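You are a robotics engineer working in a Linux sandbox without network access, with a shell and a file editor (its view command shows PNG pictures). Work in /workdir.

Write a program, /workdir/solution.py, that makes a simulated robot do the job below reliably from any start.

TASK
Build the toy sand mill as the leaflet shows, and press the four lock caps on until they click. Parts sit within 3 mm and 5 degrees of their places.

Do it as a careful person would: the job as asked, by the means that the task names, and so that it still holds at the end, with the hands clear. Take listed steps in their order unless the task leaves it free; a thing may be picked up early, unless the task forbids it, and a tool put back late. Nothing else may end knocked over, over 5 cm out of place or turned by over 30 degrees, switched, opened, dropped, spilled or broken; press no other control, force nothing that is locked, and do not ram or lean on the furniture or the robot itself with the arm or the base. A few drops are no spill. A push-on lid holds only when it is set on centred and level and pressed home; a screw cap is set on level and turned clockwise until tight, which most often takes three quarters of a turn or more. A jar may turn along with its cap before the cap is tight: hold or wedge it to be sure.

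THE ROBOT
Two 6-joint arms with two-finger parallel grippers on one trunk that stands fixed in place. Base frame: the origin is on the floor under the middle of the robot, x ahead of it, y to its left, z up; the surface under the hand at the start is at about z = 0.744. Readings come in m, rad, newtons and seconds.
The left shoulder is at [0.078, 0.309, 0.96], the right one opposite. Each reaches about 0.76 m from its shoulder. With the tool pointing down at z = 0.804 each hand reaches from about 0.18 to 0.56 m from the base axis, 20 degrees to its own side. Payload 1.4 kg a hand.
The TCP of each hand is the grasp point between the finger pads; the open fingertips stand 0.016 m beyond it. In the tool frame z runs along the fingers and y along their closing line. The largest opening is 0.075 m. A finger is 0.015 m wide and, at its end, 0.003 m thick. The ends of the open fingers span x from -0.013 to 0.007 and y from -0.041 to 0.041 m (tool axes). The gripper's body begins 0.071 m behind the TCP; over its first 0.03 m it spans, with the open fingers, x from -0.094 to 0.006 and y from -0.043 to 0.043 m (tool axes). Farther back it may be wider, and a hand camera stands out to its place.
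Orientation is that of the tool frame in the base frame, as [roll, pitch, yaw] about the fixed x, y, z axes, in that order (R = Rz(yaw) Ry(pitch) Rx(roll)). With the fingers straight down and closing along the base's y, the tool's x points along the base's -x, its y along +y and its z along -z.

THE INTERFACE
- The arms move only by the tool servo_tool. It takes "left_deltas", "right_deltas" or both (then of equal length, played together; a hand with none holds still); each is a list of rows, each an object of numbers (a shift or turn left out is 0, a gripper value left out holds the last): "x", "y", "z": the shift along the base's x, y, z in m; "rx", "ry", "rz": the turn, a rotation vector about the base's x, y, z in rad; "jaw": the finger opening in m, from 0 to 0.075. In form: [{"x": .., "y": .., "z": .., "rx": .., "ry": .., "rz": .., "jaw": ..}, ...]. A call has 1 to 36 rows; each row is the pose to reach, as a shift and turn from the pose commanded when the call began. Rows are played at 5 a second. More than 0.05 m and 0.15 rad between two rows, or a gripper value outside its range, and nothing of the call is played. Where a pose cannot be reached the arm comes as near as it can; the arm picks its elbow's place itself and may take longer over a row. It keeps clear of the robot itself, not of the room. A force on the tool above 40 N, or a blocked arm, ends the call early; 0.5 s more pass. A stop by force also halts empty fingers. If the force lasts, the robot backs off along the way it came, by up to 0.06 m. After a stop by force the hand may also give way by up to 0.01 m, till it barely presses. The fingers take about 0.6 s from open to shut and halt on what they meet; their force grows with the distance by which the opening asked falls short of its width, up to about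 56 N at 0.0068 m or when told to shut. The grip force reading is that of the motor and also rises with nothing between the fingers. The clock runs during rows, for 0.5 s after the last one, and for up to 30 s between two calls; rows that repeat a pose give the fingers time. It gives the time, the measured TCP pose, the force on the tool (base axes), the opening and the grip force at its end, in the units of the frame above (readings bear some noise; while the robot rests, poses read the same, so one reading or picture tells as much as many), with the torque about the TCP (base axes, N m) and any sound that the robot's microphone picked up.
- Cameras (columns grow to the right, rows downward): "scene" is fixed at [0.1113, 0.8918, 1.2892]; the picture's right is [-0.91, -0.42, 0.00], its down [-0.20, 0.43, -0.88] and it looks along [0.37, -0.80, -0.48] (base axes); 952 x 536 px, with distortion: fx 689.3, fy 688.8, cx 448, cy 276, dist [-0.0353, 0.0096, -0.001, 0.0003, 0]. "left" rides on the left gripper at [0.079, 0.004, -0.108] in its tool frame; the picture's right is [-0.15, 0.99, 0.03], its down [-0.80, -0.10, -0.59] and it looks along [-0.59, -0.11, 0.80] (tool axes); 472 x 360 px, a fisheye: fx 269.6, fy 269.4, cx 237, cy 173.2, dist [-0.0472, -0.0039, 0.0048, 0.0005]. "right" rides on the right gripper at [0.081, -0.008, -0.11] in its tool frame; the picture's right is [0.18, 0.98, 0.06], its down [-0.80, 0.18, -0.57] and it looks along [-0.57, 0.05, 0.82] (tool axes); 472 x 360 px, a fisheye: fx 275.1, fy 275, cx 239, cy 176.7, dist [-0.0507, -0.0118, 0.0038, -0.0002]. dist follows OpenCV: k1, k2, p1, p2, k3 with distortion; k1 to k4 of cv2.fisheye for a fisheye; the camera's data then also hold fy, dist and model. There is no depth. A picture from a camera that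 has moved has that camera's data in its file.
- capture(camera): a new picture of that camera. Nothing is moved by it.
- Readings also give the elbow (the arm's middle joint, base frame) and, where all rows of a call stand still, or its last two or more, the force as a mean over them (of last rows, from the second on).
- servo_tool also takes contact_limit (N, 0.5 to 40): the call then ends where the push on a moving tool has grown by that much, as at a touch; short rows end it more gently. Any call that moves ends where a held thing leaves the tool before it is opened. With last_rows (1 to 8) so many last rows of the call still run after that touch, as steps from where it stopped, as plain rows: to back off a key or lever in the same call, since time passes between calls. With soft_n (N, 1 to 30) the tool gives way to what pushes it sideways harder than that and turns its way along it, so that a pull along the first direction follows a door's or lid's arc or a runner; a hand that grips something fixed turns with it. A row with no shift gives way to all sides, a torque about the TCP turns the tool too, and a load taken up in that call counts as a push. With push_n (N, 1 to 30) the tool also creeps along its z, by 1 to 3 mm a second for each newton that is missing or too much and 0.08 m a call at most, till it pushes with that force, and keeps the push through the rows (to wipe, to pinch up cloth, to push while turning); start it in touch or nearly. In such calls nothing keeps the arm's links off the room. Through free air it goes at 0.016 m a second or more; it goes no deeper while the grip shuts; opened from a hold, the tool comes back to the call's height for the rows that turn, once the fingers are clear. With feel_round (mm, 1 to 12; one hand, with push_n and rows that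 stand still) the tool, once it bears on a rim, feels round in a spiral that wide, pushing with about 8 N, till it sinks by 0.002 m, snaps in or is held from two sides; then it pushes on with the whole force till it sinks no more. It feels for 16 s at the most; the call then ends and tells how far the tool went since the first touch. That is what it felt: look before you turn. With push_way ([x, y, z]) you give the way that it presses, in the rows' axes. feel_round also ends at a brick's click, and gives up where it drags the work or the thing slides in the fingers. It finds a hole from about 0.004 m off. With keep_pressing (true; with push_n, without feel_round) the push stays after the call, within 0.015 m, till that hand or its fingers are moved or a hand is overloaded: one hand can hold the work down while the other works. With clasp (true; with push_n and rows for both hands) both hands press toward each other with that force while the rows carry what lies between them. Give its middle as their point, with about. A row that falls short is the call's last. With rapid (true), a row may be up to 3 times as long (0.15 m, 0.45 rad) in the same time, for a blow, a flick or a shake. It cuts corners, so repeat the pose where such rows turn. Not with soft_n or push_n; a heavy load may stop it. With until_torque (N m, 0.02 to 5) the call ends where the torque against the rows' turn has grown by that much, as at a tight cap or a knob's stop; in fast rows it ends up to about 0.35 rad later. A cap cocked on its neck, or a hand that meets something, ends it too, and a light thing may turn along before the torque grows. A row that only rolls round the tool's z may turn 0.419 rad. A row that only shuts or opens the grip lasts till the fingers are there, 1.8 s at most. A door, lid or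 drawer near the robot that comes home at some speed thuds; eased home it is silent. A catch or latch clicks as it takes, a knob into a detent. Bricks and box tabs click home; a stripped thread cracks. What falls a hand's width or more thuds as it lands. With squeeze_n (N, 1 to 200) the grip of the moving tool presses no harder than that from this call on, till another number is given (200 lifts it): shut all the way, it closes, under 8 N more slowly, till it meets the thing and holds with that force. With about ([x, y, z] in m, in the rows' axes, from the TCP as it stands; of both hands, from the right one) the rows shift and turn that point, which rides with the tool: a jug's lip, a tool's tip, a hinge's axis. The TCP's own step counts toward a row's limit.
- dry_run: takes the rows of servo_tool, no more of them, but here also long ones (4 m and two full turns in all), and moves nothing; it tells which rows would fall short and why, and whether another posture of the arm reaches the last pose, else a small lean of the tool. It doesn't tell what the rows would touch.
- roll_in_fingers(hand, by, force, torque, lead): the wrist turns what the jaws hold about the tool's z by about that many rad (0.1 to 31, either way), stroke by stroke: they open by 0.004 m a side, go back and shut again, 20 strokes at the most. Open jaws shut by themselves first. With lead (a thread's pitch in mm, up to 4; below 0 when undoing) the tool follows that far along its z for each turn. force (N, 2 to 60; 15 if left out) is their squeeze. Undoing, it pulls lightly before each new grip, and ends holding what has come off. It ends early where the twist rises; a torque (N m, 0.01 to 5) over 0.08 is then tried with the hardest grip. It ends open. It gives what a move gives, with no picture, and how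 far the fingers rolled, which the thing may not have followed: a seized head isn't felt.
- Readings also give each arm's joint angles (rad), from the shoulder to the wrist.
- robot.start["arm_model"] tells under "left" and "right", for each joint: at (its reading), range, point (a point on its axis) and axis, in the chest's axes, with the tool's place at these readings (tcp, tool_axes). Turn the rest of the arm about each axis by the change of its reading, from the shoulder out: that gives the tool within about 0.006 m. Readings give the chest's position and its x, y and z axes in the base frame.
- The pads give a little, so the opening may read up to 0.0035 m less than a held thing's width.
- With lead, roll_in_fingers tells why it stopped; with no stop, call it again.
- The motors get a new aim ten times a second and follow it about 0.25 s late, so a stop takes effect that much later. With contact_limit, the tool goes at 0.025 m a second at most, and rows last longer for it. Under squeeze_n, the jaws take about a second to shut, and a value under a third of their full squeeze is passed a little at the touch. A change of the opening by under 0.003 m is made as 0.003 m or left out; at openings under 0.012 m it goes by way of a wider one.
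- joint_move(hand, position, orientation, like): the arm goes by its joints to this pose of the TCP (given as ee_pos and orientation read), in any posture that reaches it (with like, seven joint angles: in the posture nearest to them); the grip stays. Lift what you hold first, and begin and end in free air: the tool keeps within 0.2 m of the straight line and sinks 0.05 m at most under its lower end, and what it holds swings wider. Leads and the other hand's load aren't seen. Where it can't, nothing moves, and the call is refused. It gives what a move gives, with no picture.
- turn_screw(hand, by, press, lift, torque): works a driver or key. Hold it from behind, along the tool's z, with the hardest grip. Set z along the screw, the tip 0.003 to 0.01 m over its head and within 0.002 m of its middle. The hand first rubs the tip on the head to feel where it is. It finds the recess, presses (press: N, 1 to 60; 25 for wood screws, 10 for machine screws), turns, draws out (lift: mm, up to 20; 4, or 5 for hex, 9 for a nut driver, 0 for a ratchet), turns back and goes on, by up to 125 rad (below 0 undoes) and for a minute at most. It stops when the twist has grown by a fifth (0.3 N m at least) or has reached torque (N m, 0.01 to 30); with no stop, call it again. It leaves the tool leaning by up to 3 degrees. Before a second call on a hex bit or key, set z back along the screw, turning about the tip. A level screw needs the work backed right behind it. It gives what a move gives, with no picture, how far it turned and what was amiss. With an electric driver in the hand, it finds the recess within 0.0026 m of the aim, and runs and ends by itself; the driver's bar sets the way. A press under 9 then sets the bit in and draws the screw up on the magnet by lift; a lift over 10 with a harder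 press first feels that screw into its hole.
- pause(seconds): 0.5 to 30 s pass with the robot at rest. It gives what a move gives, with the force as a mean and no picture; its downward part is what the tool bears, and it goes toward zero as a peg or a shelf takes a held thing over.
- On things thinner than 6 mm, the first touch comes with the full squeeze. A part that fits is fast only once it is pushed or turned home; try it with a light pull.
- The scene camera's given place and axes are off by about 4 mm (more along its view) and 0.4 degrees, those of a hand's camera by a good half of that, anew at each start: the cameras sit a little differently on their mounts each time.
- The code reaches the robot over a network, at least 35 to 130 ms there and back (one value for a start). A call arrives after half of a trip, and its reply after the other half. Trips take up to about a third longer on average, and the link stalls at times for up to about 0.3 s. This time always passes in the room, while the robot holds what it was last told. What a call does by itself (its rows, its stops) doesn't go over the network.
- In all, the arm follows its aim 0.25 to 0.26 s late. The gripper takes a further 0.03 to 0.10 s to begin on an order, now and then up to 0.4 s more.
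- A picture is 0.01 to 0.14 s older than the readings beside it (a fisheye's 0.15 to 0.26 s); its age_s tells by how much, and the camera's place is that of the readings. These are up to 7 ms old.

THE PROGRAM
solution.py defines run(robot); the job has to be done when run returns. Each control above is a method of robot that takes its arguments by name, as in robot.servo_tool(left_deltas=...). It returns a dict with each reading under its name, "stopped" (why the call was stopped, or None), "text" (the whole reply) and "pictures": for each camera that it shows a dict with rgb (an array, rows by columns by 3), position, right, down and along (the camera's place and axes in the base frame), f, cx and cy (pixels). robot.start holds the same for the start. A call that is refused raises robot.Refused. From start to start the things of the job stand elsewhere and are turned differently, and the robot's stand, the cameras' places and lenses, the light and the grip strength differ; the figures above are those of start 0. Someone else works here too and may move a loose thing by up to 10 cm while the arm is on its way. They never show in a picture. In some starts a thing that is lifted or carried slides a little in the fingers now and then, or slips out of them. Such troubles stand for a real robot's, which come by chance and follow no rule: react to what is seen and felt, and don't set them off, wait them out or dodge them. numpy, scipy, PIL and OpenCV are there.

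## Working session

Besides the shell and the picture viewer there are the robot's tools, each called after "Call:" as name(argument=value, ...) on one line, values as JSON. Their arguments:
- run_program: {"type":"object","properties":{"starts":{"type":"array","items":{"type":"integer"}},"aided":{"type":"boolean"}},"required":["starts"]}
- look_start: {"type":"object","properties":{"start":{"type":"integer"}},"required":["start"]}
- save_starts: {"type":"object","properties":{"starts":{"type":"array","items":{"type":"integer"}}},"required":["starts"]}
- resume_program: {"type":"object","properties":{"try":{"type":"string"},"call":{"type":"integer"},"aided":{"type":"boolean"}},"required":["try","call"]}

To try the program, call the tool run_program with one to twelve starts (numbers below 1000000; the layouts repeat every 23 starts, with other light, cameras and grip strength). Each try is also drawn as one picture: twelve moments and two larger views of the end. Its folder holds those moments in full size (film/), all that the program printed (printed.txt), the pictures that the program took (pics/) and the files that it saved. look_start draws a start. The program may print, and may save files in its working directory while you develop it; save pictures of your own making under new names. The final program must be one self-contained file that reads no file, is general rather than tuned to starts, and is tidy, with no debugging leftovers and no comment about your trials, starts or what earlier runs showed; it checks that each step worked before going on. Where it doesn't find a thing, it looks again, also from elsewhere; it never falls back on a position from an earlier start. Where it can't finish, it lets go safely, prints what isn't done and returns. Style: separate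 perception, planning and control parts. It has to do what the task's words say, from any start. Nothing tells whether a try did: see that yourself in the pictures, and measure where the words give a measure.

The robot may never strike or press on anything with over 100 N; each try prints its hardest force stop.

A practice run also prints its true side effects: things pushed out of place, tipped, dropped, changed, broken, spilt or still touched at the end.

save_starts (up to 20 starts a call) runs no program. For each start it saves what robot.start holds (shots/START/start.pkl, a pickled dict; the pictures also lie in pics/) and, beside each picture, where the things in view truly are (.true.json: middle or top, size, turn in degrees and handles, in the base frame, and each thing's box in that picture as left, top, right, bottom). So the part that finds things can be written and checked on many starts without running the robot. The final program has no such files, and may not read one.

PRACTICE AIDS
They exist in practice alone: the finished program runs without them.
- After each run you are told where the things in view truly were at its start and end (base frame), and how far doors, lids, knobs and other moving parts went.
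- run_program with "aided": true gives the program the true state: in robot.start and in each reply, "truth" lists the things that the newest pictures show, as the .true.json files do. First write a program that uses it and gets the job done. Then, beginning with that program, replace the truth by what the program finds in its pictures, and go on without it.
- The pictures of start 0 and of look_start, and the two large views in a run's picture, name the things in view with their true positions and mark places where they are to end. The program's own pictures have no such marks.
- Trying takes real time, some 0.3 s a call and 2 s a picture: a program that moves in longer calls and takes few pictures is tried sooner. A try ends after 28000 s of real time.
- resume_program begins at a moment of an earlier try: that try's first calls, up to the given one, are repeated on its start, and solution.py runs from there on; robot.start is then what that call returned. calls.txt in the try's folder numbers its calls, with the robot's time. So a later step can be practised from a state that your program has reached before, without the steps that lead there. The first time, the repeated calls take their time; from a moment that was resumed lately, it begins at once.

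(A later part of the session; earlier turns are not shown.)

```bash
cd /workdir && cat src/b_shapes.py src/c_vision.py
```

```text
# ======================================================================================
# Shapes of the parts and of the robot (mm; the kit's true scale is measured at run time)
# ======================================================================================

PIN_X, PIN_Y, PIN_RADIUS, PIN_HEIGHT = 38.27, 34.45, 4.88, 13.5
PLATE_HEIGHT, POST_RADIUS = 11.3, 9.27
POST_HEIGHT = {"short": 55.6, "tall": 83.7}
BAR_TOP = {"short": 37.0, "tall": 47.5}
PADDLE_RADIUS, DRUM_RADIUS = {"big": 36.1, "small": 26.6}, {"big": 29.55, "small": 20.5}
DRUM_HALF, AXLE_RADIUS = 16.15, 3.9
DECK_THICKNESS, COLLAR_RADIUS, COLLAR_TOP = 5.0, 22.0, 21.0
HOPPER_RADIUS, HOPPER_HEIGHT, SPOUT_HEIGHT, LEDGE_HEIGHT = 35.8, 52.6, 10.2, 45.0
KNOB_RADIUS, KNOB_TOP, CAP_RADIUS, CAP_HEIGHT = 7.8, 22.4, 9.08, 15.2
KIT = {"base": 1, "tall": 2, "short": 2, "hopper": 1, "sieve": 1, "big": 1, "small": 1, "deck": 1, "cap": 4}
NAMES = {"base": "mill base", "short": "short side frame", "tall": "tall side frame", "big": "big paddle wheel",
         "small": "small paddle wheel", "deck": "top deck", "cap": "lock cap", "hopper": "sand hopper",
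         "sieve": "hopper sieve"}
FRAMES, WHEELS, ROUND = ("short", "tall"), ("big", "small"), ("cap", "hopper", "sieve")
CORNERS = [(1, 1), (1, -1), (-1, -1), (-1, 1)]
MM = 0.001


class Piece:
    """A convex solid, given by its corners."""

    def __init__(self, corners, edged):
        self.corners = np.asarray(corners, float) * MM
        self.centre = (self.corners.min(0) + self.corners.max(0)) / 2
        self.radius = np.linalg.norm(self.corners - self.centre, axis=1).max()
        self.planes = np.unique(ConvexHull(self.corners).equations.round(7), axis=0)
        self.edged = edged

    def distance(self, points):
        return (points @ self.planes[:, :3].T + self.planes[:, 3]).max(1)


class Shape:
    """A union of convex pieces. The outlines of the edged pieces and the flat marks are sought in pictures."""

    def __init__(self, edged=(), plain=(), marks=()):
        self.pieces = [Piece(p, True) for p in edged] + [Piece(p, False) for p in plain]
        self.marks = [m * MM for m in marks]
        self.corners = np.vstack([p.corners for p in self.pieces])
        self.centre = (self.corners.min(0) + self.corners.max(0)) / 2
        self.radius = np.linalg.norm(self.corners - self.centre, axis=1).max()

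    def distance(self, points):
        return np.min([piece.distance(points) for piece in self.pieces], axis=0)

    @functools.lru_cache(maxsize=None)
    def spread(self, count, depth):
        """Well spread points that lie at least that deep inside."""
        low, high = self.corners.min(0), self.corners.max(0)
        points = np.random.default_rng(0).uniform(low, high, (12000, 3))
        points = np.vstack([points, self.corners])
        distance = self.distance(points)
        points = points[distance <= max(-depth, 0.6 * distance.min()) + 1e-6]
        gaps, chosen = np.linalg.norm(points - self.centre, axis=1) + 0.01, []
        for _ in range(count):
            chosen.append(points[gaps.argmax()])
            gaps = np.minimum(gaps, np.linalg.norm(points - chosen[-1], axis=1))
        return np.array(chosen)


def circle(radius, count, x=0.0, y=0.0):
    angle = np.arange(count) * 2 * math.pi / count
    radius = radius * (1 + (math.pi / count) ** 2 / 3)
    return np.c_[x + radius * np.cos(angle), y + radius * np.sin(angle)]


def level(outline, z):
    return np.c_[outline, np.full(len(outline), float(z))]


def lathe(profile, count, x=0.0, y=0.0):
    return np.vstack([level(circle(r, count, x, y), z) for r, z in profile])


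def domed(radius, foot, top, fillet):
    return [(radius, foot)] + [(radius - fillet * (1 - math.cos(a)), top - fillet * (1 - math.sin(a)))
                               for a in np.radians([0, 30, 60, 90])]


def box(x, y, z):
    return np.array(list(itertools.product(x, y, z)), float)


def pin(x, y, foot):
    return lathe(domed(PIN_RADIUS, foot, foot + PIN_HEIGHT, 3.25), 12, x, y)


def base_shape():
    def rim(inset, z):
        angle = np.radians(np.arange(0, 91, 11.25))
        corner = np.c_[61.6 + (29 - inset) * np.cos(angle), 33.9 + (29 - inset) * np.sin(angle)]
        return level(np.vstack([corner * signs for signs in CORNERS]), z)
    plate = np.vstack([rim(1.35, 0), rim(0, 1.2), rim(0, PLATE_HEIGHT - 1.75), rim(1.75, PLATE_HEIGHT)])
    return Shape([plate] + [pin(i * PIN_X, j * PIN_Y, PLATE_HEIGHT) for i, j in CORNERS])


def frame_shape(kind):
    top, bar = POST_HEIGHT[kind], BAR_TOP[kind]
    horn = [(4.65, 0), (4.65, 7.2), (7.2, 11.8), (12.6, 11.8), (18.9, 0)]
    pieces = [box((-31, 31), (-4.75, 4.75), (bar - 14.9, bar))]
    for side in (1, -1):
        pieces += [lathe([(POST_RADIUS, 0), (POST_RADIUS, top - 1.6), (POST_RADIUS - 1.6, top)], 20, side * PIN_X),
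                   pin(side * PIN_X, 0, top),
                   np.array([(side * x, y, bar + z) for y in (-4.75, 4.75) for x, z in horn])]
    return Shape(pieces)


def wheel_shape(kind):
    rollers = [(DRUM_RADIUS[kind], DRUM_HALF, 28), (6.55, 28.25, 14), (AXLE_RADIUS, 44.75, 12)]
    paddle = box((-PADDLE_RADIUS[kind], PADDLE_RADIUS[kind]), (-DRUM_HALF, DRUM_HALF), (-1.4, 1.4))
    return Shape([lathe([(r, -half), (r, half)], count)[:, [0, 2, 1]] for r, half, count in rollers]
                 + [paddle @ rot(EY * math.radians(22.5 + 45 * k)).T for k in range(4)])


def deck_shape():
    holes = [circle(4.53, 14, i * PIN_X, j * PIN_Y) for i, j in CORNERS]
    return Shape(plain=[box((-52.2, 52.2), (-48.14, 48.14), (0, DECK_THICKNESS)),
                        lathe([(COLLAR_RADIUS, DECK_THICKNESS), (COLLAR_RADIUS, COLLAR_TOP)], 28)],
                 marks=[level(m, DECK_THICKNESS) for m in holes + [np.array(CORNERS) * [52.2, 48.14]]])


def finger_shape(side):
    """In tool axes, with the pad's face at y = 0."""
    tip = [(5.9, -0.1, 16.5), (5.9, 2.8, 16.5), (-7.2, -0.1, 16.5), (-7.2, 2.8, 16.5), (5.55, 8.1, -12),
           (5.55, 1.4, -55), (5.55, 15, -55), (-50, 1.4, -35), (-50, 12, -35), (-50, 1.4, -55), (-50, 15, -55)]
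    root = [(5.5, 8, -12), (-20, 8, -12), (5.5, 27, -50), (5.5, 27, -58), (5.5, 1, -58), (-50, 1, -35),
            (-95, 1, -52), (-95, 1, -58), (-95, 25, -58), (-95, 25, -52)]
    return Shape([np.array(tip) * [1, side, 1]], [np.array(root) * [1, side, 1]])


SHAPES = {
    "base": base_shape(), "deck": deck_shape(),
    "short": frame_shape("short"), "tall": frame_shape("tall"),
    "big": wheel_shape("big"), "small": wheel_shape("small"),
    "hopper": Shape([lathe([(18.5, 0), (18.5, SPOUT_HEIGHT)], 24),
                     lathe([(20.5, SPOUT_HEIGHT), (HOPPER_RADIUS, 43.5), (HOPPER_RADIUS, HOPPER_HEIGHT)], 32)]),
    "sieve": Shape([lathe([(32.67, 0), (32.67, 2.3)], 32),
                    lathe([(KNOB_RADIUS, 2.3), (KNOB_RADIUS, KNOB_TOP - 1.5), (KNOB_RADIUS - 1.5, KNOB_TOP)], 16)]),
    "cap": Shape([lathe(domed(CAP_RADIUS, 0, CAP_HEIGHT, 4.0), 20)]),
    "finger+": finger_shape(1), "finger-": finger_shape(-1),
    "palm": Shape(plain=[box((-94, 7), (-46, 46), (-86, -55)), lathe([(32, -86), (32, -200)], 10, -44)]),
    "bracket": Shape(plain=[box((-15, 75), (-12, 12), (-128, -114)), box((70, 100), (-22, 22), (-136, -105))]),
    "link": Shape(plain=[lathe([(45, -30), (45, 290)], 8)]),
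    "wrist": Shape(plain=[lathe([(48, -40), (48, 105)], 8)]),
}


# ======================================================================================
# Perception: pictures, colours and edges
# ======================================================================================

PAINT = {"base": "blue", "short": "red", "sieve": "red", "small": "orange", "tall": "green", "big": "yellow",
         "hopper": "yellow", "cap": "purple", "deck": "white"}
# Range of hue in degrees, usual chroma, and usual chroma distance from the table top.
COLOURS = {"blue": (195, 246, (-0.41, -0.33), 0.75), "red": (-25, 27, (0.68, 0.08), 0.48),
           "orange": (2, 36, (0.6, 0.22), 0.38), "yellow": (33, 66, (0.47, 0.49), 0.38),
           "green": (80, 160, (-0.19, 0.45), 0.48), "purple": (250, 325, (0.06, -0.42), 0.58)}
USUAL_TABLE = np.array([0.2, 0.16])


def chroma(rgb):
    """Hue and saturation as a point in the plane."""
    r, g, b = rgb[..., 0], rgb[..., 1], rgb[..., 2]
    top = np.maximum(np.maximum(r, g), b) + 6
    return np.stack([(r - (g + b) / 2) / top, (g - b) * 0.866 / top], -1)


def likeness(colours, paint, table):
    """How much chroma values look like a paint rather than like the table, from 0 to 1."""
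    if paint == "white":
        way = unit(np.array([0.04, 0.03]) - table)
        near = np.clip((0.24 - np.linalg.norm(colours - (table + 0.18 * way), axis=-1)) / 0.08, 0, 1)
        return near * np.clip(((colours - table) @ way - 0.05) / 0.06, 0, 1)
    low, high, usual, contrast = COLOURS[paint]
    hue = np.degrees(np.arctan2(colours[..., 1], colours[..., 0]))
    inside = (high - low) / 2 - np.abs(wrap(hue - (low + high) / 2, 360))
    strength = (colours - table) @ unit(usual - table) / contrast
    return np.clip(0.5 + inside / 8, 0, 1) * np.clip((strength - 0.3) / 0.4, 0, 1)


class Picture:
    """A picture, its lens, and the arms' postures when it was taken."""

    def __init__(self, name, data, postures):
        self.name, self.postures = name, dict(postures)
        self.rgb = np.ascontiguousarray(data["rgb"])
        self.height, self.width = self.rgb.shape[:2]
        self.focal = np.array([data["f"], data.get("fy", data["f"])], float)
        self.middle = np.array([data["cx"], data["cy"]], float)
        self.dist = np.array(data.get("dist", np.zeros(5)), float)
        self.fisheye = data.get("model") == "fisheye"
        u, _, vt = np.linalg.svd(np.array([data["right"], data["down"], data["along"]], float).T)
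        self.stated = self.camera = pose(data["position"], u @ vt)
        self.table = USUAL_TABLE
        self.matches = {}

    def project(self, points):
        k = self.dist
        if self.fisheye:
            r = np.hypot(points[:, 0], points[:, 1]) + 1e-12
            angle = np.arctan2(r, points[:, 2])
            a = np.minimum(angle, 1.3) ** 2
            flat = points[:, :2] * (angle * (1 + a * (k[0] + a * (k[1] + a * (k[2] + a * k[3])))) / r)[:, None]
        else:
            x, y = (points[:, :2] / np.maximum(points[:, 2:], 1e-3)).T
            a = np.minimum(x * x + y * y, 1.5)
            gain = 1 + a * (k[0] + a * (k[1] + a * k[4]))
            flat = np.c_[x * gain + 2 * k[2] * x * y + k[3] * (a + 2 * x * x),
                         y * gain + k[2] * (a + 2 * y * y) + 2 * k[3] * x * y]
        return flat * self.focal + self.middle

    def rays(self, pixels):
        flat = (np.asarray(pixels, float) - self.middle) / self.focal
        k = self.dist
        if self.fisheye:
            r = np.hypot(flat[:, 0], flat[:, 1]) + 1e-12
            angle = r
            for _ in range(6):
                a = np.minimum(angle, 1.3) ** 2
                angle = r / (1 + a * (k[0] + a * (k[1] + a * (k[2] + a * k[3]))))
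            return np.c_[flat * (np.sin(angle) / r)[:, None], np.cos(angle)]
        guess = np.c_[flat, np.ones(len(flat))]
        for _ in range(4):
            guess[:, :2] += flat - (self.project(guess) - self.middle) / self.focal
        return unit(guess)

    def locate(self, points):
        """Pixels of points in the room."""
        return self.project(apply(inverse(self.camera), points))

    def inside(self, pixels, margin=3):
        u, v = pixels[..., 0], pixels[..., 1]
        ok = (u > margin) & (v > margin) & (u < self.width - 1 - margin) & (v < self.height - 1 - margin)
        if self.fisheye:
            ok &= np.hypot(u - self.middle[0], v - self.middle[1]) < 0.94 * self.focal[0] - margin
        return ok

    def sample(self, pixels):
        return cv2.remap(self.rgb, pixels.astype(np.float32), None, cv2.INTER_LINEAR,
                         borderMode=cv2.BORDER_REPLICATE).astype(np.float32)

    def learn_table(self, height):
        x, y = np.meshgrid(np.arange(0.27, 0.68, 0.015), np.arange(-0.5, 0.5, 0.015))
        pixels = self.locate(level(np.c_[x.ravel(), y.ravel()], height))
        rgb = self.sample(pixels[None])[0][self.inside(pixels)]
        colours = chroma(rgb)
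        plausible = (np.linalg.norm(colours - USUAL_TABLE, axis=1) < 0.19) & (rgb.max(1) > 100)
        if plausible.sum() > 60:
            self.table = np.median(colours[plausible], 0)

    def shows(self, part):
        """True or False where the picture tells whether the part is where it is believed to be, else None."""
        count, share = self.matches.get(part, (0, 0.0))
        return None if count < 10 else share >= 0.55


def first_hits(bodies, rays):
    """Index of and distance to the nearest body on each ray. A body is (kind, pose in the camera, scale)."""
    def cone(to, radius):
        reach = to @ to - radius ** 2
        return math.sqrt(reach) if reach > 0 else -np.inf

    which, depth = np.full(len(rays), -1), np.full(len(rays), np.inf)
    for index, (kind, T, scale) in enumerate(bodies):
        shape = SHAPES[kind]
        eye = -T[:3, :3].T @ T[:3, 3] / scale
        near = np.flatnonzero(rays @ (T[:3, :3] @ (shape.centre - eye)) > cone(shape.centre - eye, shape.radius))
        if not len(near):
            continue
        local = rays[near] @ T[:3, :3]
        for piece in shape.pieces:
            some = np.flatnonzero(local @ (piece.centre - eye) > cone(piece.centre - eye, piece.radius))
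            if not len(some):
                continue
            height = piece.planes[:, :3] @ eye + piece.planes[:, 3]
            front = height > 0
            if not front.any():
                continue
            nearness = (piece.planes[:, :3] / -height[:, None]) @ local[some].T
            enter, leave = nearness[front].min(0), nearness[~front].max(0)
            hit = (enter > 0) & (enter >= leave)
            rows, distance = near[some[hit]], scale / enter[hit]
            closer = distance < depth[rows]
            which[rows[closer]], depth[rows[closer]] = index, distance[closer]
    return which, depth


def loops(shape, eye):
    """The closed outlines of a shape as seen from a point, and whether each is a flat mark."""
    for piece in shape.pieces:
        if piece.edged:
            way = piece.centre - eye
            way /= math.sqrt(way @ way)
            side = skew(way)[:, 2 if abs(way[2]) < 0.9 else 0]
            seen = (piece.corners - eye) @ np.array([side, skew(way) @ side, way]).T
            if seen[:, 2].min() > 0.005:
                flat = (seen[:, :2] / seen[:, 2:]).astype(np.float32)
                yield piece.corners[cv2.convexHull(flat, clockwise=False, returnPoints=False)[:, 0]], False
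    for mark in shape.marks:
        if eye[2] > mark[0, 2]:
            yield mark, True


class Outline:
    """Points on the visible outlines of some bodies, each with its outward direction in the picture."""

    def __init__(self, picture, bodies, wanted, spacing=3.0):
        rows = [(np.zeros(0, int), np.zeros(0, bool)) + (np.zeros((0, 3)),) * 3]
        for index in wanted:
            kind, T, scale = bodies[index]
            for local, ahead, is_mark in self.trace(picture, SHAPES[kind], T, scale, spacing):
                rows.append((np.full(len(local), index), np.full(len(local), is_mark), local,
                             apply(T, local * scale), apply(T, ahead * scale)))
        self.body, self.is_mark, self.local, self.point, ahead = (np.concatenate(c) for c in zip(*rows))
        self.pixel = picture.project(self.point)
        along = unit(picture.project(ahead) - self.pixel)
        self.normal = np.c_[along[:, 1], -along[:, 0]]
        self.keep(picture.inside(self.pixel, 4) & (self.point[:, 2] > 0.01))
        self.keep(self.visible(picture, bodies))

    @staticmethod
    def trace(picture, shape, T, scale, spacing):
        centre = apply(T, shape.centre * scale)
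        size = 1.2 * shape.radius / np.linalg.norm(centre) * picture.focal[0]
        if not picture.inside(picture.project(centre[None]), -size)[0]:
            return
        eye = -T[:3, :3].T @ T[:3, 3] / scale
        for loop, is_mark in loops(shape, eye):
            loop = np.concatenate([loop, loop[:1]])
            length = np.linalg.norm(np.diff(unit(loop - eye), axis=0), axis=1) * picture.focal[0] + 1e-9
            ends = np.cumsum(length)
            count = max(int(ends[-1] / spacing), 4)
            at = (np.arange(count) + 0.5) * ends[-1] / count
            k = np.searchsorted(ends, at)
            pace = (loop[k + 1] - loop[k]) / length[k, None]
            local = loop[k + 1] - pace * (ends[k] - at)[:, None]
            yield local, local + 0.05 * pace, is_mark

    def visible(self, picture, bodies):
        """Which points are neither hidden nor in front of something of the same colour."""
        offsets = np.array([-3.0, -0.8, 1.0, 3.0])
        probes = self.pixel + self.normal * offsets[:, None, None]
        which, depth = (a.reshape(4, -1) for a in first_hits(bodies, picture.rays(probes.reshape(-1, 2))))
        paints = np.array([PAINT.get(b[0], "dark").replace("orange", "red") for b in bodies] + [""])
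        distance = np.linalg.norm(self.point, axis=1)
        own = (which[1] == self.body) & ((which[0] == self.body) | (depth[0] > distance))
        clear = ((paints[which[2:]] != paints[self.body]) & (depth[2:] > distance - 0.006)).all(0)
        on_face = (depth > distance - 0.002 - 4 * np.abs(offsets[:, None]) * distance / picture.focal[0]).all(0)
        on_tip = (paints[self.body] != "dark") | (self.local[:, 2] > np.where(self.local[:, 0] < -0.01, -0.02, -0.008))
        return own & on_tip & np.where(self.is_mark, on_face, clear)

    def keep(self, mask):
        for name, value in list(vars(self).items()):
            setattr(self, name, value[mask])

    def profiles(self, picture, offsets):
        spots = self.pixel[:, None] + self.normal[:, None] * offsets[..., None]
        along = np.c_[-self.normal[:, 1], self.normal[:, 0]][:, None] * 0.6
        return (picture.sample(spots + along) + picture.sample(spots - along)) / 2

    def seek(self, picture, bodies, reach):
        """Find each point's edge within its reach (pixels): its weight, and the plane of sight that holds it."""
        self.weight, self.plane = np.zeros(0), np.zeros((0, 3))
        if not len(self.body):
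            return
        paints = np.array([PAINT.get(b[0], "dark") for b in bodies])[self.body]
        rough, clearness = self.colour_step(picture, paints, np.broadcast_to(reach, self.body.shape))
        found, steepness = self.steepest(picture, rough, (paints != "dark") & (paints != "white"))
        edge = self.pixel + self.normal * found[:, None]
        self.weight = np.clip((clearness - 0.2) / 0.3, 0, 1) * np.clip(steepness / 6, 0, 1) * picture.inside(edge)
        beside = edge + np.c_[-self.normal[:, 1], self.normal[:, 0]] * 0.5
        self.plane = unit(np.cross(picture.rays(beside), picture.rays(edge)))
        self.plane *= picture.focal[0] / np.linalg.norm(self.point, axis=1, keepdims=True)

    def colour_step(self, picture, paints, reach):
        """Where along each normal the body's colour ends, and how clearly."""
        half = int(math.ceil(reach.max()))
        offsets = np.arange(-half - 3.0, half + 4.0)
        rgb = self.profiles(picture, offsets[None])
        like = np.zeros(rgb.shape[:2])
        for paint in np.unique(paints):
            some = rgb[paints == paint]
            if paint == "dark":
                light = some.max(2)
                value = np.clip(1.5 - (light - np.minimum(light.min(1, keepdims=True), 100)) / 35, 0, 1)
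            else:
                value = likeness(chroma(some), paint, picture.table)
            if paint == "white":
                light = np.log(some.min(2) + 8)
                brightest = ndimage.maximum_filter1d(light * (value > 0.5), 9, axis=1)
                value *= np.clip(1.15 + (light - brightest) / 0.35, 0, 1)
            like[paints == paint] = value
        steps = ndimage.correlate1d(like, np.array([1, 1, 1, 0, -1, -1, -1]) / 3, axis=1)[:, 3:-3]
        share = offsets[3:-3] / reach[:, None]
        best = (steps * (1 - 0.5 * share ** 2) - 9 * (np.abs(share) > 1)).argmax(1)
        return offsets[3:-3][best], steps[np.arange(len(best)), best]

    def steepest(self, picture, rough, coloured):
        """The edge to a fraction of a pixel. On coloured bodies, mere shading counts for little."""
        offsets = np.arange(-8, 9) * 0.5
        rgb = self.profiles(picture, rough[:, None] + offsets)
        own = rgb[:, 2:5].mean(1)
        change, shade = rgb[:, -5:-2].mean(1) - own, unit(own)
        change -= 0.75 * coloured[:, None] * shade * (change * shade).sum(1, keepdims=True)
        signal = np.einsum("nkc,nc->nk", rgb, unit(change))
        slope = signal[:, 2:] - signal[:, :-2]
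        window = slope[:, 3:-3].argmax(1)[:, None] + np.arange(7)
        slope = np.take_along_axis(slope, window, 1)
        mass = np.maximum(slope - 0.4 * slope[:, 3:4], 0) + 1e-6
        return rough + (mass * offsets[1:-1][window]).sum(1) / mass.sum(1), slope[:, 3]

    def equations(self, index, T, scale, swell):
        """One body's residuals in pixels, their slopes by its twist, scale and swell, and their weights."""
        own = self.body == index
        arm = self.local[own] @ T[:3, :3].T
        point, plane = arm * scale + T[:3, 3], self.plane[own]
        slopes = np.c_[plane, np.cross(point, plane), (plane * arm).sum(1), np.ones(len(point))]
        return (plane * point).sum(1) + swell, slopes, self.weight[own]

    def common_shift(self, picture, bodies, reach):
        """Take as the edges the one shift of the whole picture that puts the outlines best on their colours."""
        paints = np.array([PAINT.get(b[0], "dark") for b in bodies])[self.body]
        colours = chroma(cv2.blur(picture.rgb, (5, 5)).astype(np.float32))
        steps = np.arange(-reach, reach + 1, 2.5)
        shifts = np.stack(np.meshgrid(steps, steps), -1).reshape(-1, 1, 2)
        score = -4 * (shifts[:, 0] ** 2).sum(1) / reach ** 2
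        for paint in set(paints) & set(COLOURS):
            like = likeness(colours, paint, picture.table).astype(np.float32)
            for sign in (1, -1):
                spots = (self.pixel - sign * 3.5 * self.normal)[paints == paint] + shifts
                score += sign * cv2.remap(like, spots.astype(np.float32), None, cv2.INTER_NEAREST,
                                          borderMode=cv2.BORDER_REPLICATE).sum(1)
        self.pixel = self.pixel + shifts[score.argmax()] * (paints != "dark")[:, None]
```

```bash
cd /workdir && cat src/d_world.py
```

```text
# ======================================================================================
# Perception: one Kalman filter over the parts, the cameras and the arms' true geometry
# ======================================================================================

Posture = collections.namedtuple("Posture", "joints lag gap gripping")


class Guess:
    """A pose, with the slopes of its twist by the filter's state."""

    def __init__(self, T, slopes):
        self.T, self.slopes = T, slopes

    def __matmul__(self, other):
        if isinstance(other, Guess):
            return Guess(self.T @ other.T, self.slopes + adjoint(self.T) @ other.slopes)
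        return Guess(self.T @ other, self.slopes)

    def inverse(self):
        T = inverse(self.T)
        return Guess(T, -adjoint(T) @ self.slopes)


class Node:
    """An uncertain pose: six numbers of the state shift it and turn it about a pivot."""

    def __init__(self, world, T, sigmas):
        self.world, self.index = world, world.allot(sigmas)
        self.reference, self.pivot = T, T[:3, 3]

    def reset(self, T, sigmas, pivot=None):
        self.reference, self.pivot = T, T[:3, 3] if pivot is None else np.asarray(pivot, float)
        self.world.x[self.index] = 0
        self.world.P[self.index] = self.world.P[:, self.index] = 0
        self.loosen(sigmas)

    def loosen(self, sigmas):
        self.world.P[self.index, self.index] += np.square(sigmas)

    def guess(self):
        x = self.world.x[self.index]
        slopes = np.zeros((6, len(self.world.x)))
        slopes[:, self.index] = adjoint(pose(self.pivot + x[:3]))
        return Guess(pose(self.pivot + x[:3], rot(x[3:])) @ shifted(self.reference, -self.pivot), slopes)


class ArmModel:
    """Where the tool truly is for given joint readings: offsets, sag, backlash and a wandering rest."""

    TERMS = np.array([[0.025, 0.02, 0.02, 0.055, 0.05, 0.06],       # offset
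                      [0.004, 0.006, 0.006, 0.006, 0.006, 0.003],   # gain
                      [0, 0.0015, 0.0015, 0.002, 0.002, 0],         # sag per N m
                      [0, 0.002, 0.002, 0.002, 0.002, 0],           # backlash taken up by weight
                      [0.002, 0.0015, 0.0015, 0.002, 0.002, 0.002]])  # backlash taken up by friction
    WANDER = np.array([0.0013, 0.0012, 0.0015, 0.002, 0.002, 0.002])
    MASSES = np.array([1.5, 1.0, 0.47, 0.4, 0.7])

    def __init__(self, world, kinematics, mount):
        self.world, self.kin, self.stated_mount = world, kinematics, mount
        self.terms, self.wander = world.allot(self.TERMS.ravel()), world.allot(self.WANDER)
        self.stand = Node(world, pose(kinematics.origin), [0.012, 0.012, 0.008, 0.012, 0.015, 0])
        self.flange = Node(world, np.eye(4), [0.0015, 0.001, 0.002, 0.004, 0.004, 0])
        self.mount = Node(world, mount, [0.002] * 3 + [0.004] * 3)

    def weight_torques(self, q):
        _, points, axes = self.kin.chain(q)
        centres = np.vstack([(points[1:5] + points[2:]) / 2, points[5] + 0.08 * axes[5]])
        moments = np.array([self.MASSES[max(j - 1, 0):] @ (centres[max(j - 1, 0):] - points[j]) for j in range(6)])
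        return 9.81 * (moments[:, 0] * axes[:, 1] - moments[:, 1] * axes[:, 0])

    def corrected(self, q, lag):
        torques = self.weight_torques(q)
        features = np.array([np.ones(6), q - [0, 0.4, 1.4, 1, 0, 0], torques - [0, 6, 5, 0, 0, 0],
                             np.tanh(torques / [1, 0.3, 0.3, 0.08, 0.08, 1]), lag])
        x = self.world.x
        return q + (features * x[self.terms].reshape(-1, 6)).sum(0) + x[self.wander], features

    def footing(self):
        return self.stand.guess() @ pose(-self.kin.origin)

    def tool(self, q, lag=np.zeros(6)):
        q, features = self.corrected(q, lag)
        T, points, axes = self.kin.chain(q)
        twists = np.vstack([np.cross(points, axes).T, axes.T])
        slopes = np.zeros((6, len(self.world.x)))
        slopes[:, self.terms] = np.tile(twists, len(features)) * features.ravel()
        slopes[:, self.wander] = twists
        return self.footing() @ Guess(T, slopes) @ self.flange.guess()

    def solver(self):
        """A quick function from a true tool pose to joint readings, good to a few mm."""
        before, after = inverse(self.footing().T), inverse(self.flange.guess().T)
        offsets = self.world.x[self.terms[:6]]

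        def solve(T):
            q = self.kin.inverse(before @ T @ after)
            return None if q is None else q - offsets
        return solve

    def joints_for(self, T, lag=np.zeros(6)):
        true = self.kin.inverse(inverse(self.footing().T) @ T @ inverse(self.flange.guess().T), stretch=True)
        q = true - self.world.x[self.terms[:6]]
        return q + true - self.corrected(q, lag)[0]


class Part:
    """A part of the kit. Its holder is None on the table, a hand's name, or the part that it sits on."""

    def __init__(self, kind, node):
        self.kind, self.node, self.shape = kind, node, SHAPES[kind]
        self.holder, self.known, self.built = None, False, False

    def play(self):
        """How far it may have moved unnoticed."""
        if self.holder in HANDS:
            return np.array([0.0015, 0.0005, 0.0015, 0.02, 0.04, 0.02])
        if self.holder is None:
            lean = 0.04 if self.kind in WHEELS else 0.002
            return np.array([0.002, 0.002, 0.0001, lean, lean, 0.03])
        return np.array([0.0006, 0.0006, 0.001, 0.012, 0.3 if self.kind in WHEELS else 0.012, 0.012])


class World:
    SIZE = 208
    BLUR = {"yellow": 0.3, "orange": 0.25, "dark": 0.5}

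    def __init__(self, start):
        self.x, self.P, self.used = np.zeros(self.SIZE), np.zeros((self.SIZE, self.SIZE)), 0
        self.table = Node(self, pose([0, 0, 0.742]), [0, 0, 0.008, 0, 0, 0])
        self.size_index = self.allot([0.025])[0]
        self.swell = dict(zip(("scene",) + HANDS, self.allot([0.15] * 3)))
        self.x[list(self.swell.values())] = -0.18
        stated = {name: Picture(name, data, {}).stated for name, data in start["pictures"].items()}
        self.scene = Node(self, stated["scene"], [0.005] * 3 + [0.008] * 3)
        self.arms = {h: ArmModel(self, Kinematics(h, start), inverse(read_pose(start, h)) @ stated[h]) for h in HANDS}
        self.parts = [Part(kind, Node(self, np.eye(4), [0] * 6)) for kind, count in KIT.items() for _ in range(count)]
        self.base = self.parts[0]
        self.postures, self.table_tints, self.first_doubt = {}, {}, self.P.copy()

    def allot(self, sigmas):
        index = np.arange(self.used, self.used + len(sigmas))
        self.P[index, index] = np.square(sigmas)
        self.used += len(sigmas)
        return index

    @property
    def scale(self):
        return 1 + self.x[self.size_index]

    @property
    def table_height(self):
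        return self.table.guess().T[2, 3]

    def known(self):
        return [part for part in self.parts if part.known]

    def frame(self, holder, cache=None):
        cache = {} if cache is None else cache
        if holder not in cache:
            if holder is None:
                cache[holder] = self.table.guess()
            elif holder in HANDS:
                cache[holder] = self.arms[holder].tool(*self.postures[holder][:2])
            else:
                cache[holder] = self.frame(holder.holder, cache) @ holder.node.guess()
        return cache[holder]

    def where(self, thing):
        """Pose of a part or of a hand's tool."""
        return self.frame(thing).T

    def attach(self, part, holder, T, doubt=1.0, pivot=None):
        """From now on the part rides on this holder, at about this pose in the room."""
        local = inverse(self.where(holder)) @ T
        part.holder, part.known = holder, True
        part.node.reset(local, part.play() * doubt, pivot)

    def lay(self, part, T, doubt=2.0):
        """Take the part to rest on the table, turned like this pose."""
        lowest = apply(T, part.shape.corners * self.scale)[:, 2].min()
        free = 8 if part.kind in WHEELS or T[2, 2] < 0.95 else 1
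        self.attach(part, None, shifted(T, EZ * (self.table_height - lowest)),
                    np.array([doubt, doubt, free, min(free, 3), min(free, 3), doubt]))

    def advance(self, postures):
        """Take in new readings; what the arm models don't explain changes as the joints move."""
        for hand, posture in postures.items():
            travel = np.abs(posture.joints - self.postures.get(hand, posture).joints)
            kept = np.exp(-travel / 0.12 - min(travel.max() / 0.04, 0.1))
            index = self.arms[hand].wander
            self.x[index] *= kept
            self.P[index] *= kept[:, None]
            self.P[:, index] *= kept
            self.P[index, index] += (1 - kept ** 2) * ArmModel.WANDER ** 2
        self.postures = dict(postures)

    def view(self, picture):
        """The camera's pose, and each body's owner, kind and pose in the camera."""
        cache = {}
        if picture.name == "scene":
            camera = self.scene.guess()
        else:
            camera = self.frame(picture.name, cache) @ self.arms[picture.name].mount.guess()
        eye = camera.inverse()
        things = [(part, part.kind, eye @ self.frame(part, cache)) for part in self.known()]
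        for hand, posture in self.postures.items():
            tool = eye @ self.frame(hand, cache)
            things += [(hand, "finger+", tool @ pose(EY * posture.gap / 2)),
                       (hand, "finger-", tool @ pose(-EY * posture.gap / 2)), (None, "palm", tool)]
            if hand != picture.name:
                points = self.arms[hand].kin.chain(posture.joints)[1]
                things.append((None, "bracket", tool))
                for kind, a, b in zip(("link", "link", "wrist"), points[1:], points[2:]):
                    things.append((None, kind, eye @ pose(a, turning(EZ, b - a))))
        return camera.T, things

    def bodies(self, things):
        return [(kind, guess.T, self.scale if kind in KIT else 1.0) for _, kind, guess in things]

    def observe(self, picture, watched=()):
        """Fit the state to a picture. Watched parts that don't match are sought in widening circles."""
        self.advance(picture.postures)
        picture.camera = self.view(picture)[0]
        picture.table = self.table_tints.get(picture.name, USUAL_TABLE)
        picture.learn_table(self.table_height)
        self.table_tints[picture.name] = picture.table
        x, P = self.x, self.P
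        strikes = collections.Counter()
        for _ in range(5):
            self.x, self.P = x.copy(), P.copy()
            for part, count in strikes.items():
                part.node.loosen(part.play() * (0, 1, 3.5, 0)[count])
            posterior, misfits = self.fit(picture, [part for part in strikes if strikes[part] == 3])
            odd = [part for part, misfit in misfits.items() if strikes[part] < 3
                   and (misfit > 22 or ((part in watched or strikes[part]) and picture.shows(part) is False))]
            if not odd:
                break
            strikes.update(odd)
        self.P = posterior
        for part in strikes:
            if strikes[part] == 3:
                picture.matches[part] = (picture.matches.get(part, (0,))[0], 0.0)

    def fit(self, picture, ignored):
        """An iterated filter update on the edges. Gives the new covariance and each part's misfit."""
        prior, limit = self.x.copy(), None
        posterior, misfits = self.P, {}
        for _ in range(9):
            things = self.view(picture)[1]
            bodies = self.bodies(things)
            wanted = [i for i, (owner, _, _) in enumerate(things) if isinstance(owner, Part)
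                      or (owner == picture.name and not self.postures[owner].gripping)]
            outline = Outline(picture, bodies, wanted)
            if not len(outline.body):
                break
            reach = self.reach(picture, outline, things)
            if limit is None:
                limit = min(reach.max(), 18.0)
                sure = np.percentile(np.append(reach[outline.body < len(self.known())], 50), 20)
                if sure > 14:
                    outline.common_shift(picture, bodies, min(1.5 * sure, 50))
            reach = np.clip(reach, 2.5, max(limit, 2.5))
            outline.seek(picture, bodies, reach)
            for again in range(2):
                things = self.view(picture)[1] if again else things
                H, g, misfits = self.normal_equations(picture, outline, things, reach, ignored)
                posterior = np.linalg.solve(np.eye(self.SIZE) + self.P @ H, self.P)
                self.x = prior - posterior @ (g + H @ (prior - self.x))
            if limit <= 2.5:
                break
            limit /= 1.7
        picture.camera = self.view(picture)[0]
        return (posterior + posterior.T) / 2, misfits

    def reach(self, picture, outline, things):
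        """How far from each outline point its edge may lie, in pixels."""
        reach = np.zeros(len(outline.body))
        across = (picture.rays(outline.pixel + outline.normal) - unit(outline.point)) * picture.focal[0] ** 2
        across /= np.linalg.norm(outline.point, axis=1, keepdims=True)
        slopes = np.c_[across, np.cross(outline.point, across)]
        for index in np.unique(outline.body):
            own, twist = outline.body == index, things[index][2].slopes
            variance = ((slopes[own] @ (twist @ self.P @ twist.T)) * slopes[own]).sum(1)
            reach[own] = 2.5 + 2.5 * np.sqrt(np.abs(variance))
        return reach

    def normal_equations(self, picture, outline, things, reach, ignored):
        H, g, misfits = np.zeros_like(self.P), np.zeros_like(self.x), {}
        swell = self.swell[picture.name]
        picture.matches = {}
        for index in np.unique(outline.body):
            owner, kind, guess = things[index]
            is_part = kind in KIT
            residual, slopes, weight = outline.equations(index, guess.T, self.scale if is_part else 1.0, self.x[swell])
            spread = reach[outline.body == index] / 4
            share = (weight * (np.abs(residual) < 2.2 * spread)).mean()
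            weight = weight / (spread ** 2 + residual ** 2)
            h, pull = slopes.T * weight @ slopes, slopes.T @ (weight * residual)
            damping = np.linalg.inv(np.eye(8) + h @ self.shared_error(picture, kind, guess.T))
            h, pull = damping @ h, damping @ pull
            chain = np.vstack([guess.slopes, np.zeros((2, self.SIZE))])
            chain[6, self.size_index] = chain[7, swell] = is_part
            trusted = share > 0.4 and len(residual) >= 6 and owner not in ignored
            if is_part:
                own = chain[:, owner.node.index] * owner.play()
                misfits[owner] = trusted * (pull @ own) @ np.linalg.solve(own.T @ h @ own + np.eye(6), pull @ own)
                picture.matches[owner] = (len(residual), share)
            if trusted:
                H += chain.T @ h @ chain
                g += chain.T @ pull
        return H, g, misfits

    def shared_error(self, picture, kind, T):
        """Covariance of the error that all edges of one body have in common."""
        shape = SHAPES[kind]
        centre = apply(T, shape.centre)
        pixels = self.BLUR.get(PAINT.get(kind, "dark"), 0.15)
        shift = math.hypot(pixels * np.linalg.norm(centre) / picture.focal[0], 0.00007)
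        about = np.eye(8)
        about[:6, :6] = adjoint(pose(centre))
        return about * np.square([shift] * 3 + [shift / shape.radius] * 3 + [0.001, pixels]) @ about.T

    def replay(self, pictures):
        """Estimate everything anew from these pictures, beginning at the present best guess."""
        now = self.postures
        self.P = self.first_doubt * 0.1
        for part in self.known():
            self.lay(part, self.where(part))
        for picture in pictures:
            self.observe(picture)
        self.advance(now)
        return self


# ======================================================================================
# Perception: finding parts on the table
# ======================================================================================

class Finder:
    """Looks for parts that aren't known yet in pictures whose cameras' poses are."""

    STEP = 0.004

    def __init__(self, world, pictures):
        self.world, self.pictures = world, pictures
        self.likes, self.robot_bodies = [], []
        now = world.postures
        for picture in pictures:
            world.postures = picture.postures
            robot = [body for body in world.bodies(world.view(picture)[1]) if body[0] not in KIT]
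            self.robot_bodies.append(robot)
            self.likes.append(self.colour_maps(picture, robot))
        world.postures = now

    @staticmethod
    def colour_maps(picture, robot):
        """At half size: how much each pixel looks like each paint, and how much like none."""
        size = (picture.width // 2, picture.height // 2)
        rgb = cv2.resize(picture.rgb, size, interpolation=cv2.INTER_AREA).astype(np.float32)
        pixels = np.stack(np.meshgrid(np.arange(1.5, picture.width, 4), np.arange(1.5, picture.height, 4)), -1)
        hidden = (first_hits(robot, picture.rays(pixels.reshape(-1, 2)))[0] >= 0).reshape(pixels.shape[:2])
        clear = cv2.resize((picture.inside(pixels, 0) & ~hidden).astype(np.float32), size) > 0.9
        colours = chroma(rgb)
        maps = {paint: likeness(colours, paint, picture.table) for paint in COLOURS}
        maps["none"] = (1 - np.max(list(maps.values()), axis=0)) * clear
        maps["white"] = likeness(colours, "white", picture.table) * np.clip((rgb.min(2) - 60) / 30, 0, 1) * clear
        maps["table"] = maps["none"] * (np.linalg.norm(colours - picture.table, axis=-1) < 0.085) * (rgb.max(2) > 55)
        return {name: (255 * value).astype(np.uint8) for name, value in maps.items()}

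    def votes(self, points, names):
        """For points in the room, the sums of some colour maps over the pictures."""
        total = np.zeros((len(names), len(points)))
        for picture, maps in zip(self.pictures, self.likes):
            pixels = picture.locate(points)
            seen = np.flatnonzero(picture.inside(pixels, 1))
            u, v = ((pixels[seen] + 0.5) / 2).astype(int).T
            total[:, seen] += np.array([maps[name][v, u] for name in names]) / 255
        return total

    def support(self, points, paint):
        """From -1.5 to 1: whether the pictures agree that there is something of this paint at the points."""
        own, bare = self.votes(points, (paint, "none"))
        bare = np.maximum(bare - own, 0) if paint == "white" else bare
        return (own - 1.5 * bare) / (own + bare + 0.7)

    def bare_table(self, spots):
        """Whether the pictures show the table top at these spots (x, y)."""
        table, bare = self.votes(level(spots, self.world.table_height), ("table", "none"))
        return table > 0.6 * bare + 0.2

    def candidates(self, kind, lean, count):
        """The most promising poses of a part that rests with this lean."""
        world, shape = self.world, SHAPES[kind]
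        rest = pose(turn=rot(EX * lean))
        rest = shifted(rest, -apply(rest, shape.centre * world.scale))
        rest[2, 3] += world.table_height - apply(rest, shape.corners * world.scale)[:, 2].min()
        probes = apply(rest, shape.spread(28, 0.002) * world.scale)
        core = shape.spread(200, 0.002)
        core = apply(rest, core[np.linalg.norm(core - shape.centre, axis=1).argmin()] * world.scale)
        x, y = np.meshgrid(np.arange(0.08, 0.92, 0.01), np.arange(-0.95, 0.95, 0.01))
        spots = level(np.c_[x.ravel(), y.ravel()], core[2])
        support = self.support(spots, PAINT[kind])
        spots, support = spots[support > -0.5], support[support > -0.5]
        support[self.taken(spots, 0.006)] = -9
        spots = spots[np.argsort(-support)[:min(160, (support > -1).sum())]] * [1, 1, 0]
        spots = (spots[:, None] + level(np.array(CORNERS) * 0.0025, 0)).reshape(-1, 3)
        upright = abs(math.sin(lean)) < 0.01
        yaws = [0.0] if kind in ROUND and upright else np.radians(np.arange(0, 180 if upright else 360, 10))
        scored = []
        for yaw in yaws if len(spots) else []:
            points = (spots[:, None] + probes @ rot(EZ * yaw).T).reshape(-1, 3)
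            score = self.support(points, PAINT[kind]).reshape(len(spots), -1).mean(1)
            scored += [(score[i], spots[i], yaw) for i in np.argsort(-score)[:200 // len(yaws) + 10]]
        chosen = []
        for score, spot, yaw in sorted(scored, key=lambda s: -s[0]):
            if score < -0.3 or len(chosen) == count:
                break
            if all(np.linalg.norm(spot - s) > 0.014 or abs(wrap(yaw - a)) > 0.5 for s, a in chosen):
                chosen.append((spot, yaw))
                if kind == "deck":
                    chosen.append((spot, yaw + math.pi / 2))
                    count += 1
        return [pose(spot, rot(EZ * yaw)) @ rest for spot, yaw in chosen]

    def taken(self, points, margin):
        return clearances(self.world, self.world.known(), points, margin + 0.001) < margin

    def refine(self, kind, T):
        """Slide and turn a pose onto the edges. Gives the pose, the share of matched edges and their number."""
        world = self.world
        centre = apply(T, SHAPES[kind].centre)
        others = [(part.kind, world.where(part)) for part in world.known()]
        views = []
        for picture, robot in zip(self.pictures, self.robot_bodies):
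            eye = inverse(picture.camera)
            bodies = [(k, eye @ other, world.scale) for k, other in others] + robot
            if picture.inside(picture.locate(centre[None]))[0]:
                count = len(Outline(picture, [(kind, eye @ T, world.scale)] + bodies, [0]).body)
                views.append((count, picture, eye, bodies))
        views = sorted((v for v in views if v[0] >= 8), key=lambda v: -v[0])[:4]
        shares, matched = [0.0], 0.0
        for reach in (9.0, 5.0, 3.0, 3.0) if views else ():
            H, g, shares, matched = np.diag([1e3, 1e3, 5.0]), np.zeros(3), [], 0.0
            for _, picture, eye, bodies in views:
                bodies = [(kind, eye @ T, world.scale)] + bodies
                outline = Outline(picture, bodies, [0])
                outline.seek(picture, bodies, reach)
                residual, slopes, weight = outline.equations(0, eye @ T, world.scale, -0.18)
                slopes = slopes[:, :6] @ adjoint(eye @ pose(T[:3, 3]))[:, [0, 1, 5]]
                good = (weight * (np.abs(residual) < reach / 1.7)).sum()
                shares.append(good / max(len(weight), 1))
                matched += good
                weight = weight / ((reach / 3) ** 2 + residual ** 2)
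                H += slopes.T * weight @ slopes
                g += slopes.T @ (weight * residual)
            if np.mean(shares) < 0.3:
                break
            step = -np.linalg.solve(H, g)
            T = moved(T, np.array([step[0], step[1], 0, 0, 0, step[2]]))
        return T, float(np.mean(sorted(shares)[len(shares) // 3:])), matched

    def find(self, part, leans=(0.0,), least=0.62):
        """Try to make one part known."""
        best = (least, None)
        for lean in leans:
            for T in self.candidates(part.kind, lean, 5):
                T, share, matched = self.refine(part.kind, T)
                inside = self.taken(apply(T, part.shape.spread(28, 0.002) * self.world.scale), -0.001).mean()
                if matched >= 18 and inside < 0.05:
                    best = max(best, (share, T), key=lambda b: b[0])
                if best[0] > 0.9 and part.kind != "deck":
                    break
        if best[1] is not None:
            self.world.lay(part, best[1])
        return part.known


def find_base(world, pictures):
    """Make the base known from the one picture that shows it best, and give that picture."""
    x, P, now = world.x.copy(), world.P.copy(), world.postures
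    best = (45, None, None)
    for picture in pictures:
        picture.learn_table(world.table_height)
        for T in Finder(world, [picture]).candidates("base", 0.0, 2):
            world.lay(world.base, T, 6.0)
            world.observe(picture)
            count, share = picture.matches.get(world.base, (0, 0.0))
            if share > 0.8 and abs(world.scale - 1) < 0.08:
                best = max(best, (count * share ** 3, picture, T), key=lambda b: b[0])
            world.x, world.P, world.postures, world.base.known = x.copy(), P.copy(), now, False
            picture.camera = picture.stated
        if best[0] > 90:
            break
    if best[1] is not None:
        world.lay(world.base, best[2], 6.0)
    return best[1]


def make_map(world, pictures):
    """Calibrate the cameras on the base, then find the other parts and calibrate on them too."""
    now = world.postures
    if not world.base.known:
        seed = find_base(world, pictures)
        if seed is None:
            return
        centre = world.where(world.base)[None, :3, 3]
        off_centre = lambda p: (p is not seed) * np.linalg.norm((p.locate(centre)[0] - p.middle) / p.focal + [0, 0.25])
        for picture in sorted(pictures, key=off_centre):
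            x, P = world.x.copy(), world.P.copy()
            world.observe(picture)
            count, share = picture.matches.get(world.base, (0, 0.0))
            if count < 25 or share < 0.7:
                world.x, world.P = x, P
                picture.matches = {}
    for least in (0.7, 0.62):
        for picture in pictures:
            world.advance(picture.postures)
            if len(picture.matches) < 3:
                picture.camera = world.view(picture)[0]
        finder = Finder(world, pictures)
        for part in world.parts:
            if not part.known:
                finder.find(part, least=least)
        world.replay(sorted(pictures, key=lambda p: p.name != "scene"))
        if len(world.known()) == len(world.parts):
            break
    world.advance(now)


def clearances(world, parts, points, far, poses=None):
    """Each point's distance from the nearest of these parts, up to a limit."""
    nearest, scale = np.full(len(points), float(far)), world.scale
    for part in parts:
        T = poses[part] if poses else world.where(part)
        middle = apply(T, part.shape.centre * scale)
        near = np.flatnonzero(((points - middle) ** 2).sum(1) < (part.shape.radius * scale + far) ** 2)
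        if len(near):
            distance = part.shape.distance(apply(inverse(T), points[near]) / scale) * scale
            nearest[near] = np.minimum(nearest[near], distance)
    return nearest
```

```bash
cd /workdir && cat lib.py t11.py tools.py src/x_log.py src/e0.py; ls runs
```

```text
import os
os.environ['OMP_NUM_THREADS']=os.environ['OPENBLAS_NUM_THREADS']='1'
from tools import *
import time
for f in sorted(glob.glob('/workdir/src/[a-h]_*.py')):
    if 'dev' not in f: exec(compile(open(f).read(),f,'exec'))
KIND={v:k for k,v in NAMES.items()}
LAY=pickle.load(open('/workdir/layouts.pkl','rb'));LAY[11]=LAY[34]
def truth_parts(things):
    things=[t for t in things if t['name'] in KIND]
    z=np.mean([t['centre'][2]-t['size'][2]/2 for t in things]);s=[t['size'][0] for t in things if t['name']=='mill base'][0]/0.182
    return [(KIND[t['name']],pose(t['centre'][:2]+[t['centre'][2] if 'wheel' in t['name'] else z],rot(EZ*np.radians(t['yaw'])))) for t in things],z,s
def compare(w,lay):
    parts,z,s=truth_parts(LAY[lay%23]);A=[];B=[];Y=[]
    for p in w.known():
        T=w.where(p);t=min((t for k,t in parts if k==p.kind),key=lambda t:np.linalg.norm(t[:3,3]-T[:3,3]))
        A.append(complex(*T[:2,3]));B.append(complex(*t[:2,3]));Y.append(0 if p.kind in ROUND else np.degrees(wrap(heading(T)-heading(t),np.pi)))
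    A,B=np.array(A),np.array(B);c=np.polyfit(A,B,1);e=np.abs(np.polyval(c,A)-B)*1000
    return 'missing %s dz %.1f ds %.4f gauge %.1fmm %.4f worst %.1f mm (%s) yaw %.1f'%([p.kind for p in w.parts if not p.known],(w.table_height-z)*1000,w.scale-s,np.abs((A-B).mean())*1000,abs(c[0]),e.max(),w.known()[e.argmax()].kind,np.abs(Y).max())
def overlay(w,pic,k=2):
    now=w.postures;w.postures=pic.postures;cam,th=w.view(pic);w.postures=now
    B=[(kd,inverse(pic.camera)@cam@T if kd in KIT else T,s) for kd,T,s in w.bodies(th)]
    return draw(pic,B,k)
def draw(pic,B,k=2):
    ol=Outline(pic,B,range(len(B)));im=cv2.resize(pic.rgb,None,fx=k,fy=k,interpolation=cv2.INTER_CUBIC)
    for p in ol.pixel: cv2.circle(im,tuple(((p+.5)*k*16-8).astype(int).tolist()),14,(0,255,255),-1,cv2.LINE_AA,4)
    return im
from lib import *
for name,lay in [('005_start3',3),('005_start0',0),('005_start10',10)]:
    L=load(name);w=World(L[0][2]);pics=[];print(w.used)
    for n,kw,o in L:
        if n!='capture': post={h:Posture(w.arms[h].kin.inverse(read_pose(o,h)),np.zeros(6),o[h+'_finger_gap'],False) for h in HANDS}
        pics+=[Picture(c,p,post) for c,p in o['pictures'].items()]
    by={c:[p for p in pics if p.name==c] for c in('scene','left','right')}
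    S=by['scene'][1:2]+by['left'][:6]+by['right'][:6];w.advance(post)
    t=time.time();make_map(w,S);print(name,'%.1fs'%(time.time()-t),compare(w,lay))
    t=time.time();E=[]
    for p in by['left'][6:]+by['right'][6:]:
        w.advance(p.postures);T=w.where(p.name);w.observe(p);E.append(difference(w.where(p.name),T)*1000)
        bad=[(q.kind,c,round(s,2)) for q,(c,s) in p.matches.items() if c>=10 and s<0.7]
        if bad: print('   ',bad)
    print((time.time()-t)/len(E),np.std(E,0),compare(w,lay))
import pickle, cv2, numpy as np, glob, sys
np.set_printoptions(precision=4,suppress=True,linewidth=200)
def load(path):
    if not path.endswith('.pkl'): path=glob.glob(f'/workdir/runs/{path}*')[0]+'/log.pkl'
    out=[]
    with open(path,'rb') as f:
        while True:
            try: n,kw,o=pickle.load(f)
            except Exception: break
            for c,p in o.get('pictures',{}).items(): p['rgb']=cv2.imdecode(p['rgb'],1)
            out.append((n,kw,o))
    return out
def grid(ims,n,path='/workdir/v/a.jpg',size=None,rgb=True):
    if size: ims=[cv2.resize(i,size,interpolation=cv2.INTER_CUBIC if size[0]>i.shape[1] else cv2.INTER_AREA) for i in ims]
    ims=list(ims)
    while len(ims)%n: ims.append(ims[0]*0)
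    g=np.vstack([np.hstack(ims[i:i+n]) for i in range(0,len(ims),n)])
    cv2.imwrite(path,g[:,:,::-1] if rgb else g,[1,92])

import pickle, time, os, sys, threading, faulthandler
class Logged:
    """Development wrapper that records each call and kills a run that hangs."""
    LIMIT = 2700
    def __init__(self, robot):
        self.r = robot; self.start = robot.start; self.Refused = robot.Refused
        self.f = open('log.pkl', 'wb'); self.n = 0; self.t0 = self.last = time.time()
        self.put('start', {}, robot.start)
        threading.Thread(target=self.dog, daemon=True).start()
    def dog(self):
        while time.time() - self.last < 300 and time.time() - self.t0 < self.LIMIT + 120: time.sleep(2)
        print('WATCHDOG', flush=True); faulthandler.dump_traceback(open('hang.txt', 'w')); os._exit(3)
    def put(self, name, kw, out):
        o = dict(out); o['pictures'] = {c: dict(p, rgb=cv2.imencode('.png', p['rgb'])[1]) for c, p in (out.get('pictures') or {}).items()}
        pickle.dump((name, kw, o), self.f); self.f.flush(); self.n += 1
    def __getattr__(self, name):
        fn = getattr(self.r, name)
        def call(**kw):
            if time.time() - self.t0 > self.LIMIT: raise SystemError('time limit of the dev run')
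            t = time.time(); out = fn(**kw); out['wall'] = time.time() - t; self.last = time.time()
            self.put(name, kw, out); self.out = out
            return out
        return call

np.set_printoptions(precision=4,suppress=True,linewidth=200)
class A:
    loud=False
    def __init__(s,robot,h):
        s.r=robot;s.h=h;s.k=Kinematics(h,robot.start);s.read(robot.start);s.cmd=s.T.copy()
    def read(s,o):
        s.o=o;s.T=pose(o[s.h+'_ee_pos'],Rotation.from_euler('xyz',o[s.h+'_orientation']).as_matrix());s.q=s.k.joints(o[s.h+'_joint angles'])
    def go(s,T,hold=1,step=0.03,jaw=None,**kw):
        d=difference(T,s.cmd);n=max(1,int(np.ceil(max(np.linalg.norm(d[:3])/step,np.linalg.norm(d[3:])/0.12))))
        rows=[dict(zip(('x','y','z','rx','ry','rz'),map(float,d*min(1,(i+1)/n)))) for i in range(n+hold)]
        if jaw is not None:
            for r in rows:r['jaw']=jaw
        o=s.r.servo_tool(**{s.h+'_deltas':rows},**kw);s.read(o);s.cmd=T
        qc=s.k.inverse(T)
        if s.loud: print(s.h,T[:3,3],'err',difference(s.T,T)*1000,'dq',None if qc is None else ((s.q-qc)*1000).round(0),o[s.h+'_force'],o['stopped'],list(o['pictures']),round(o['wall'],2))
        return o
DOWN=np.array([[-1,0,0],[0,1,0],[0,0,-1.]])
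def tool(p,yaw,tilt): return pose(p,rot(EZ*yaw)@rot(-EY*tilt)@DOWN)
003_start9
004_start0
005_start0
005_start10
005_start3
```

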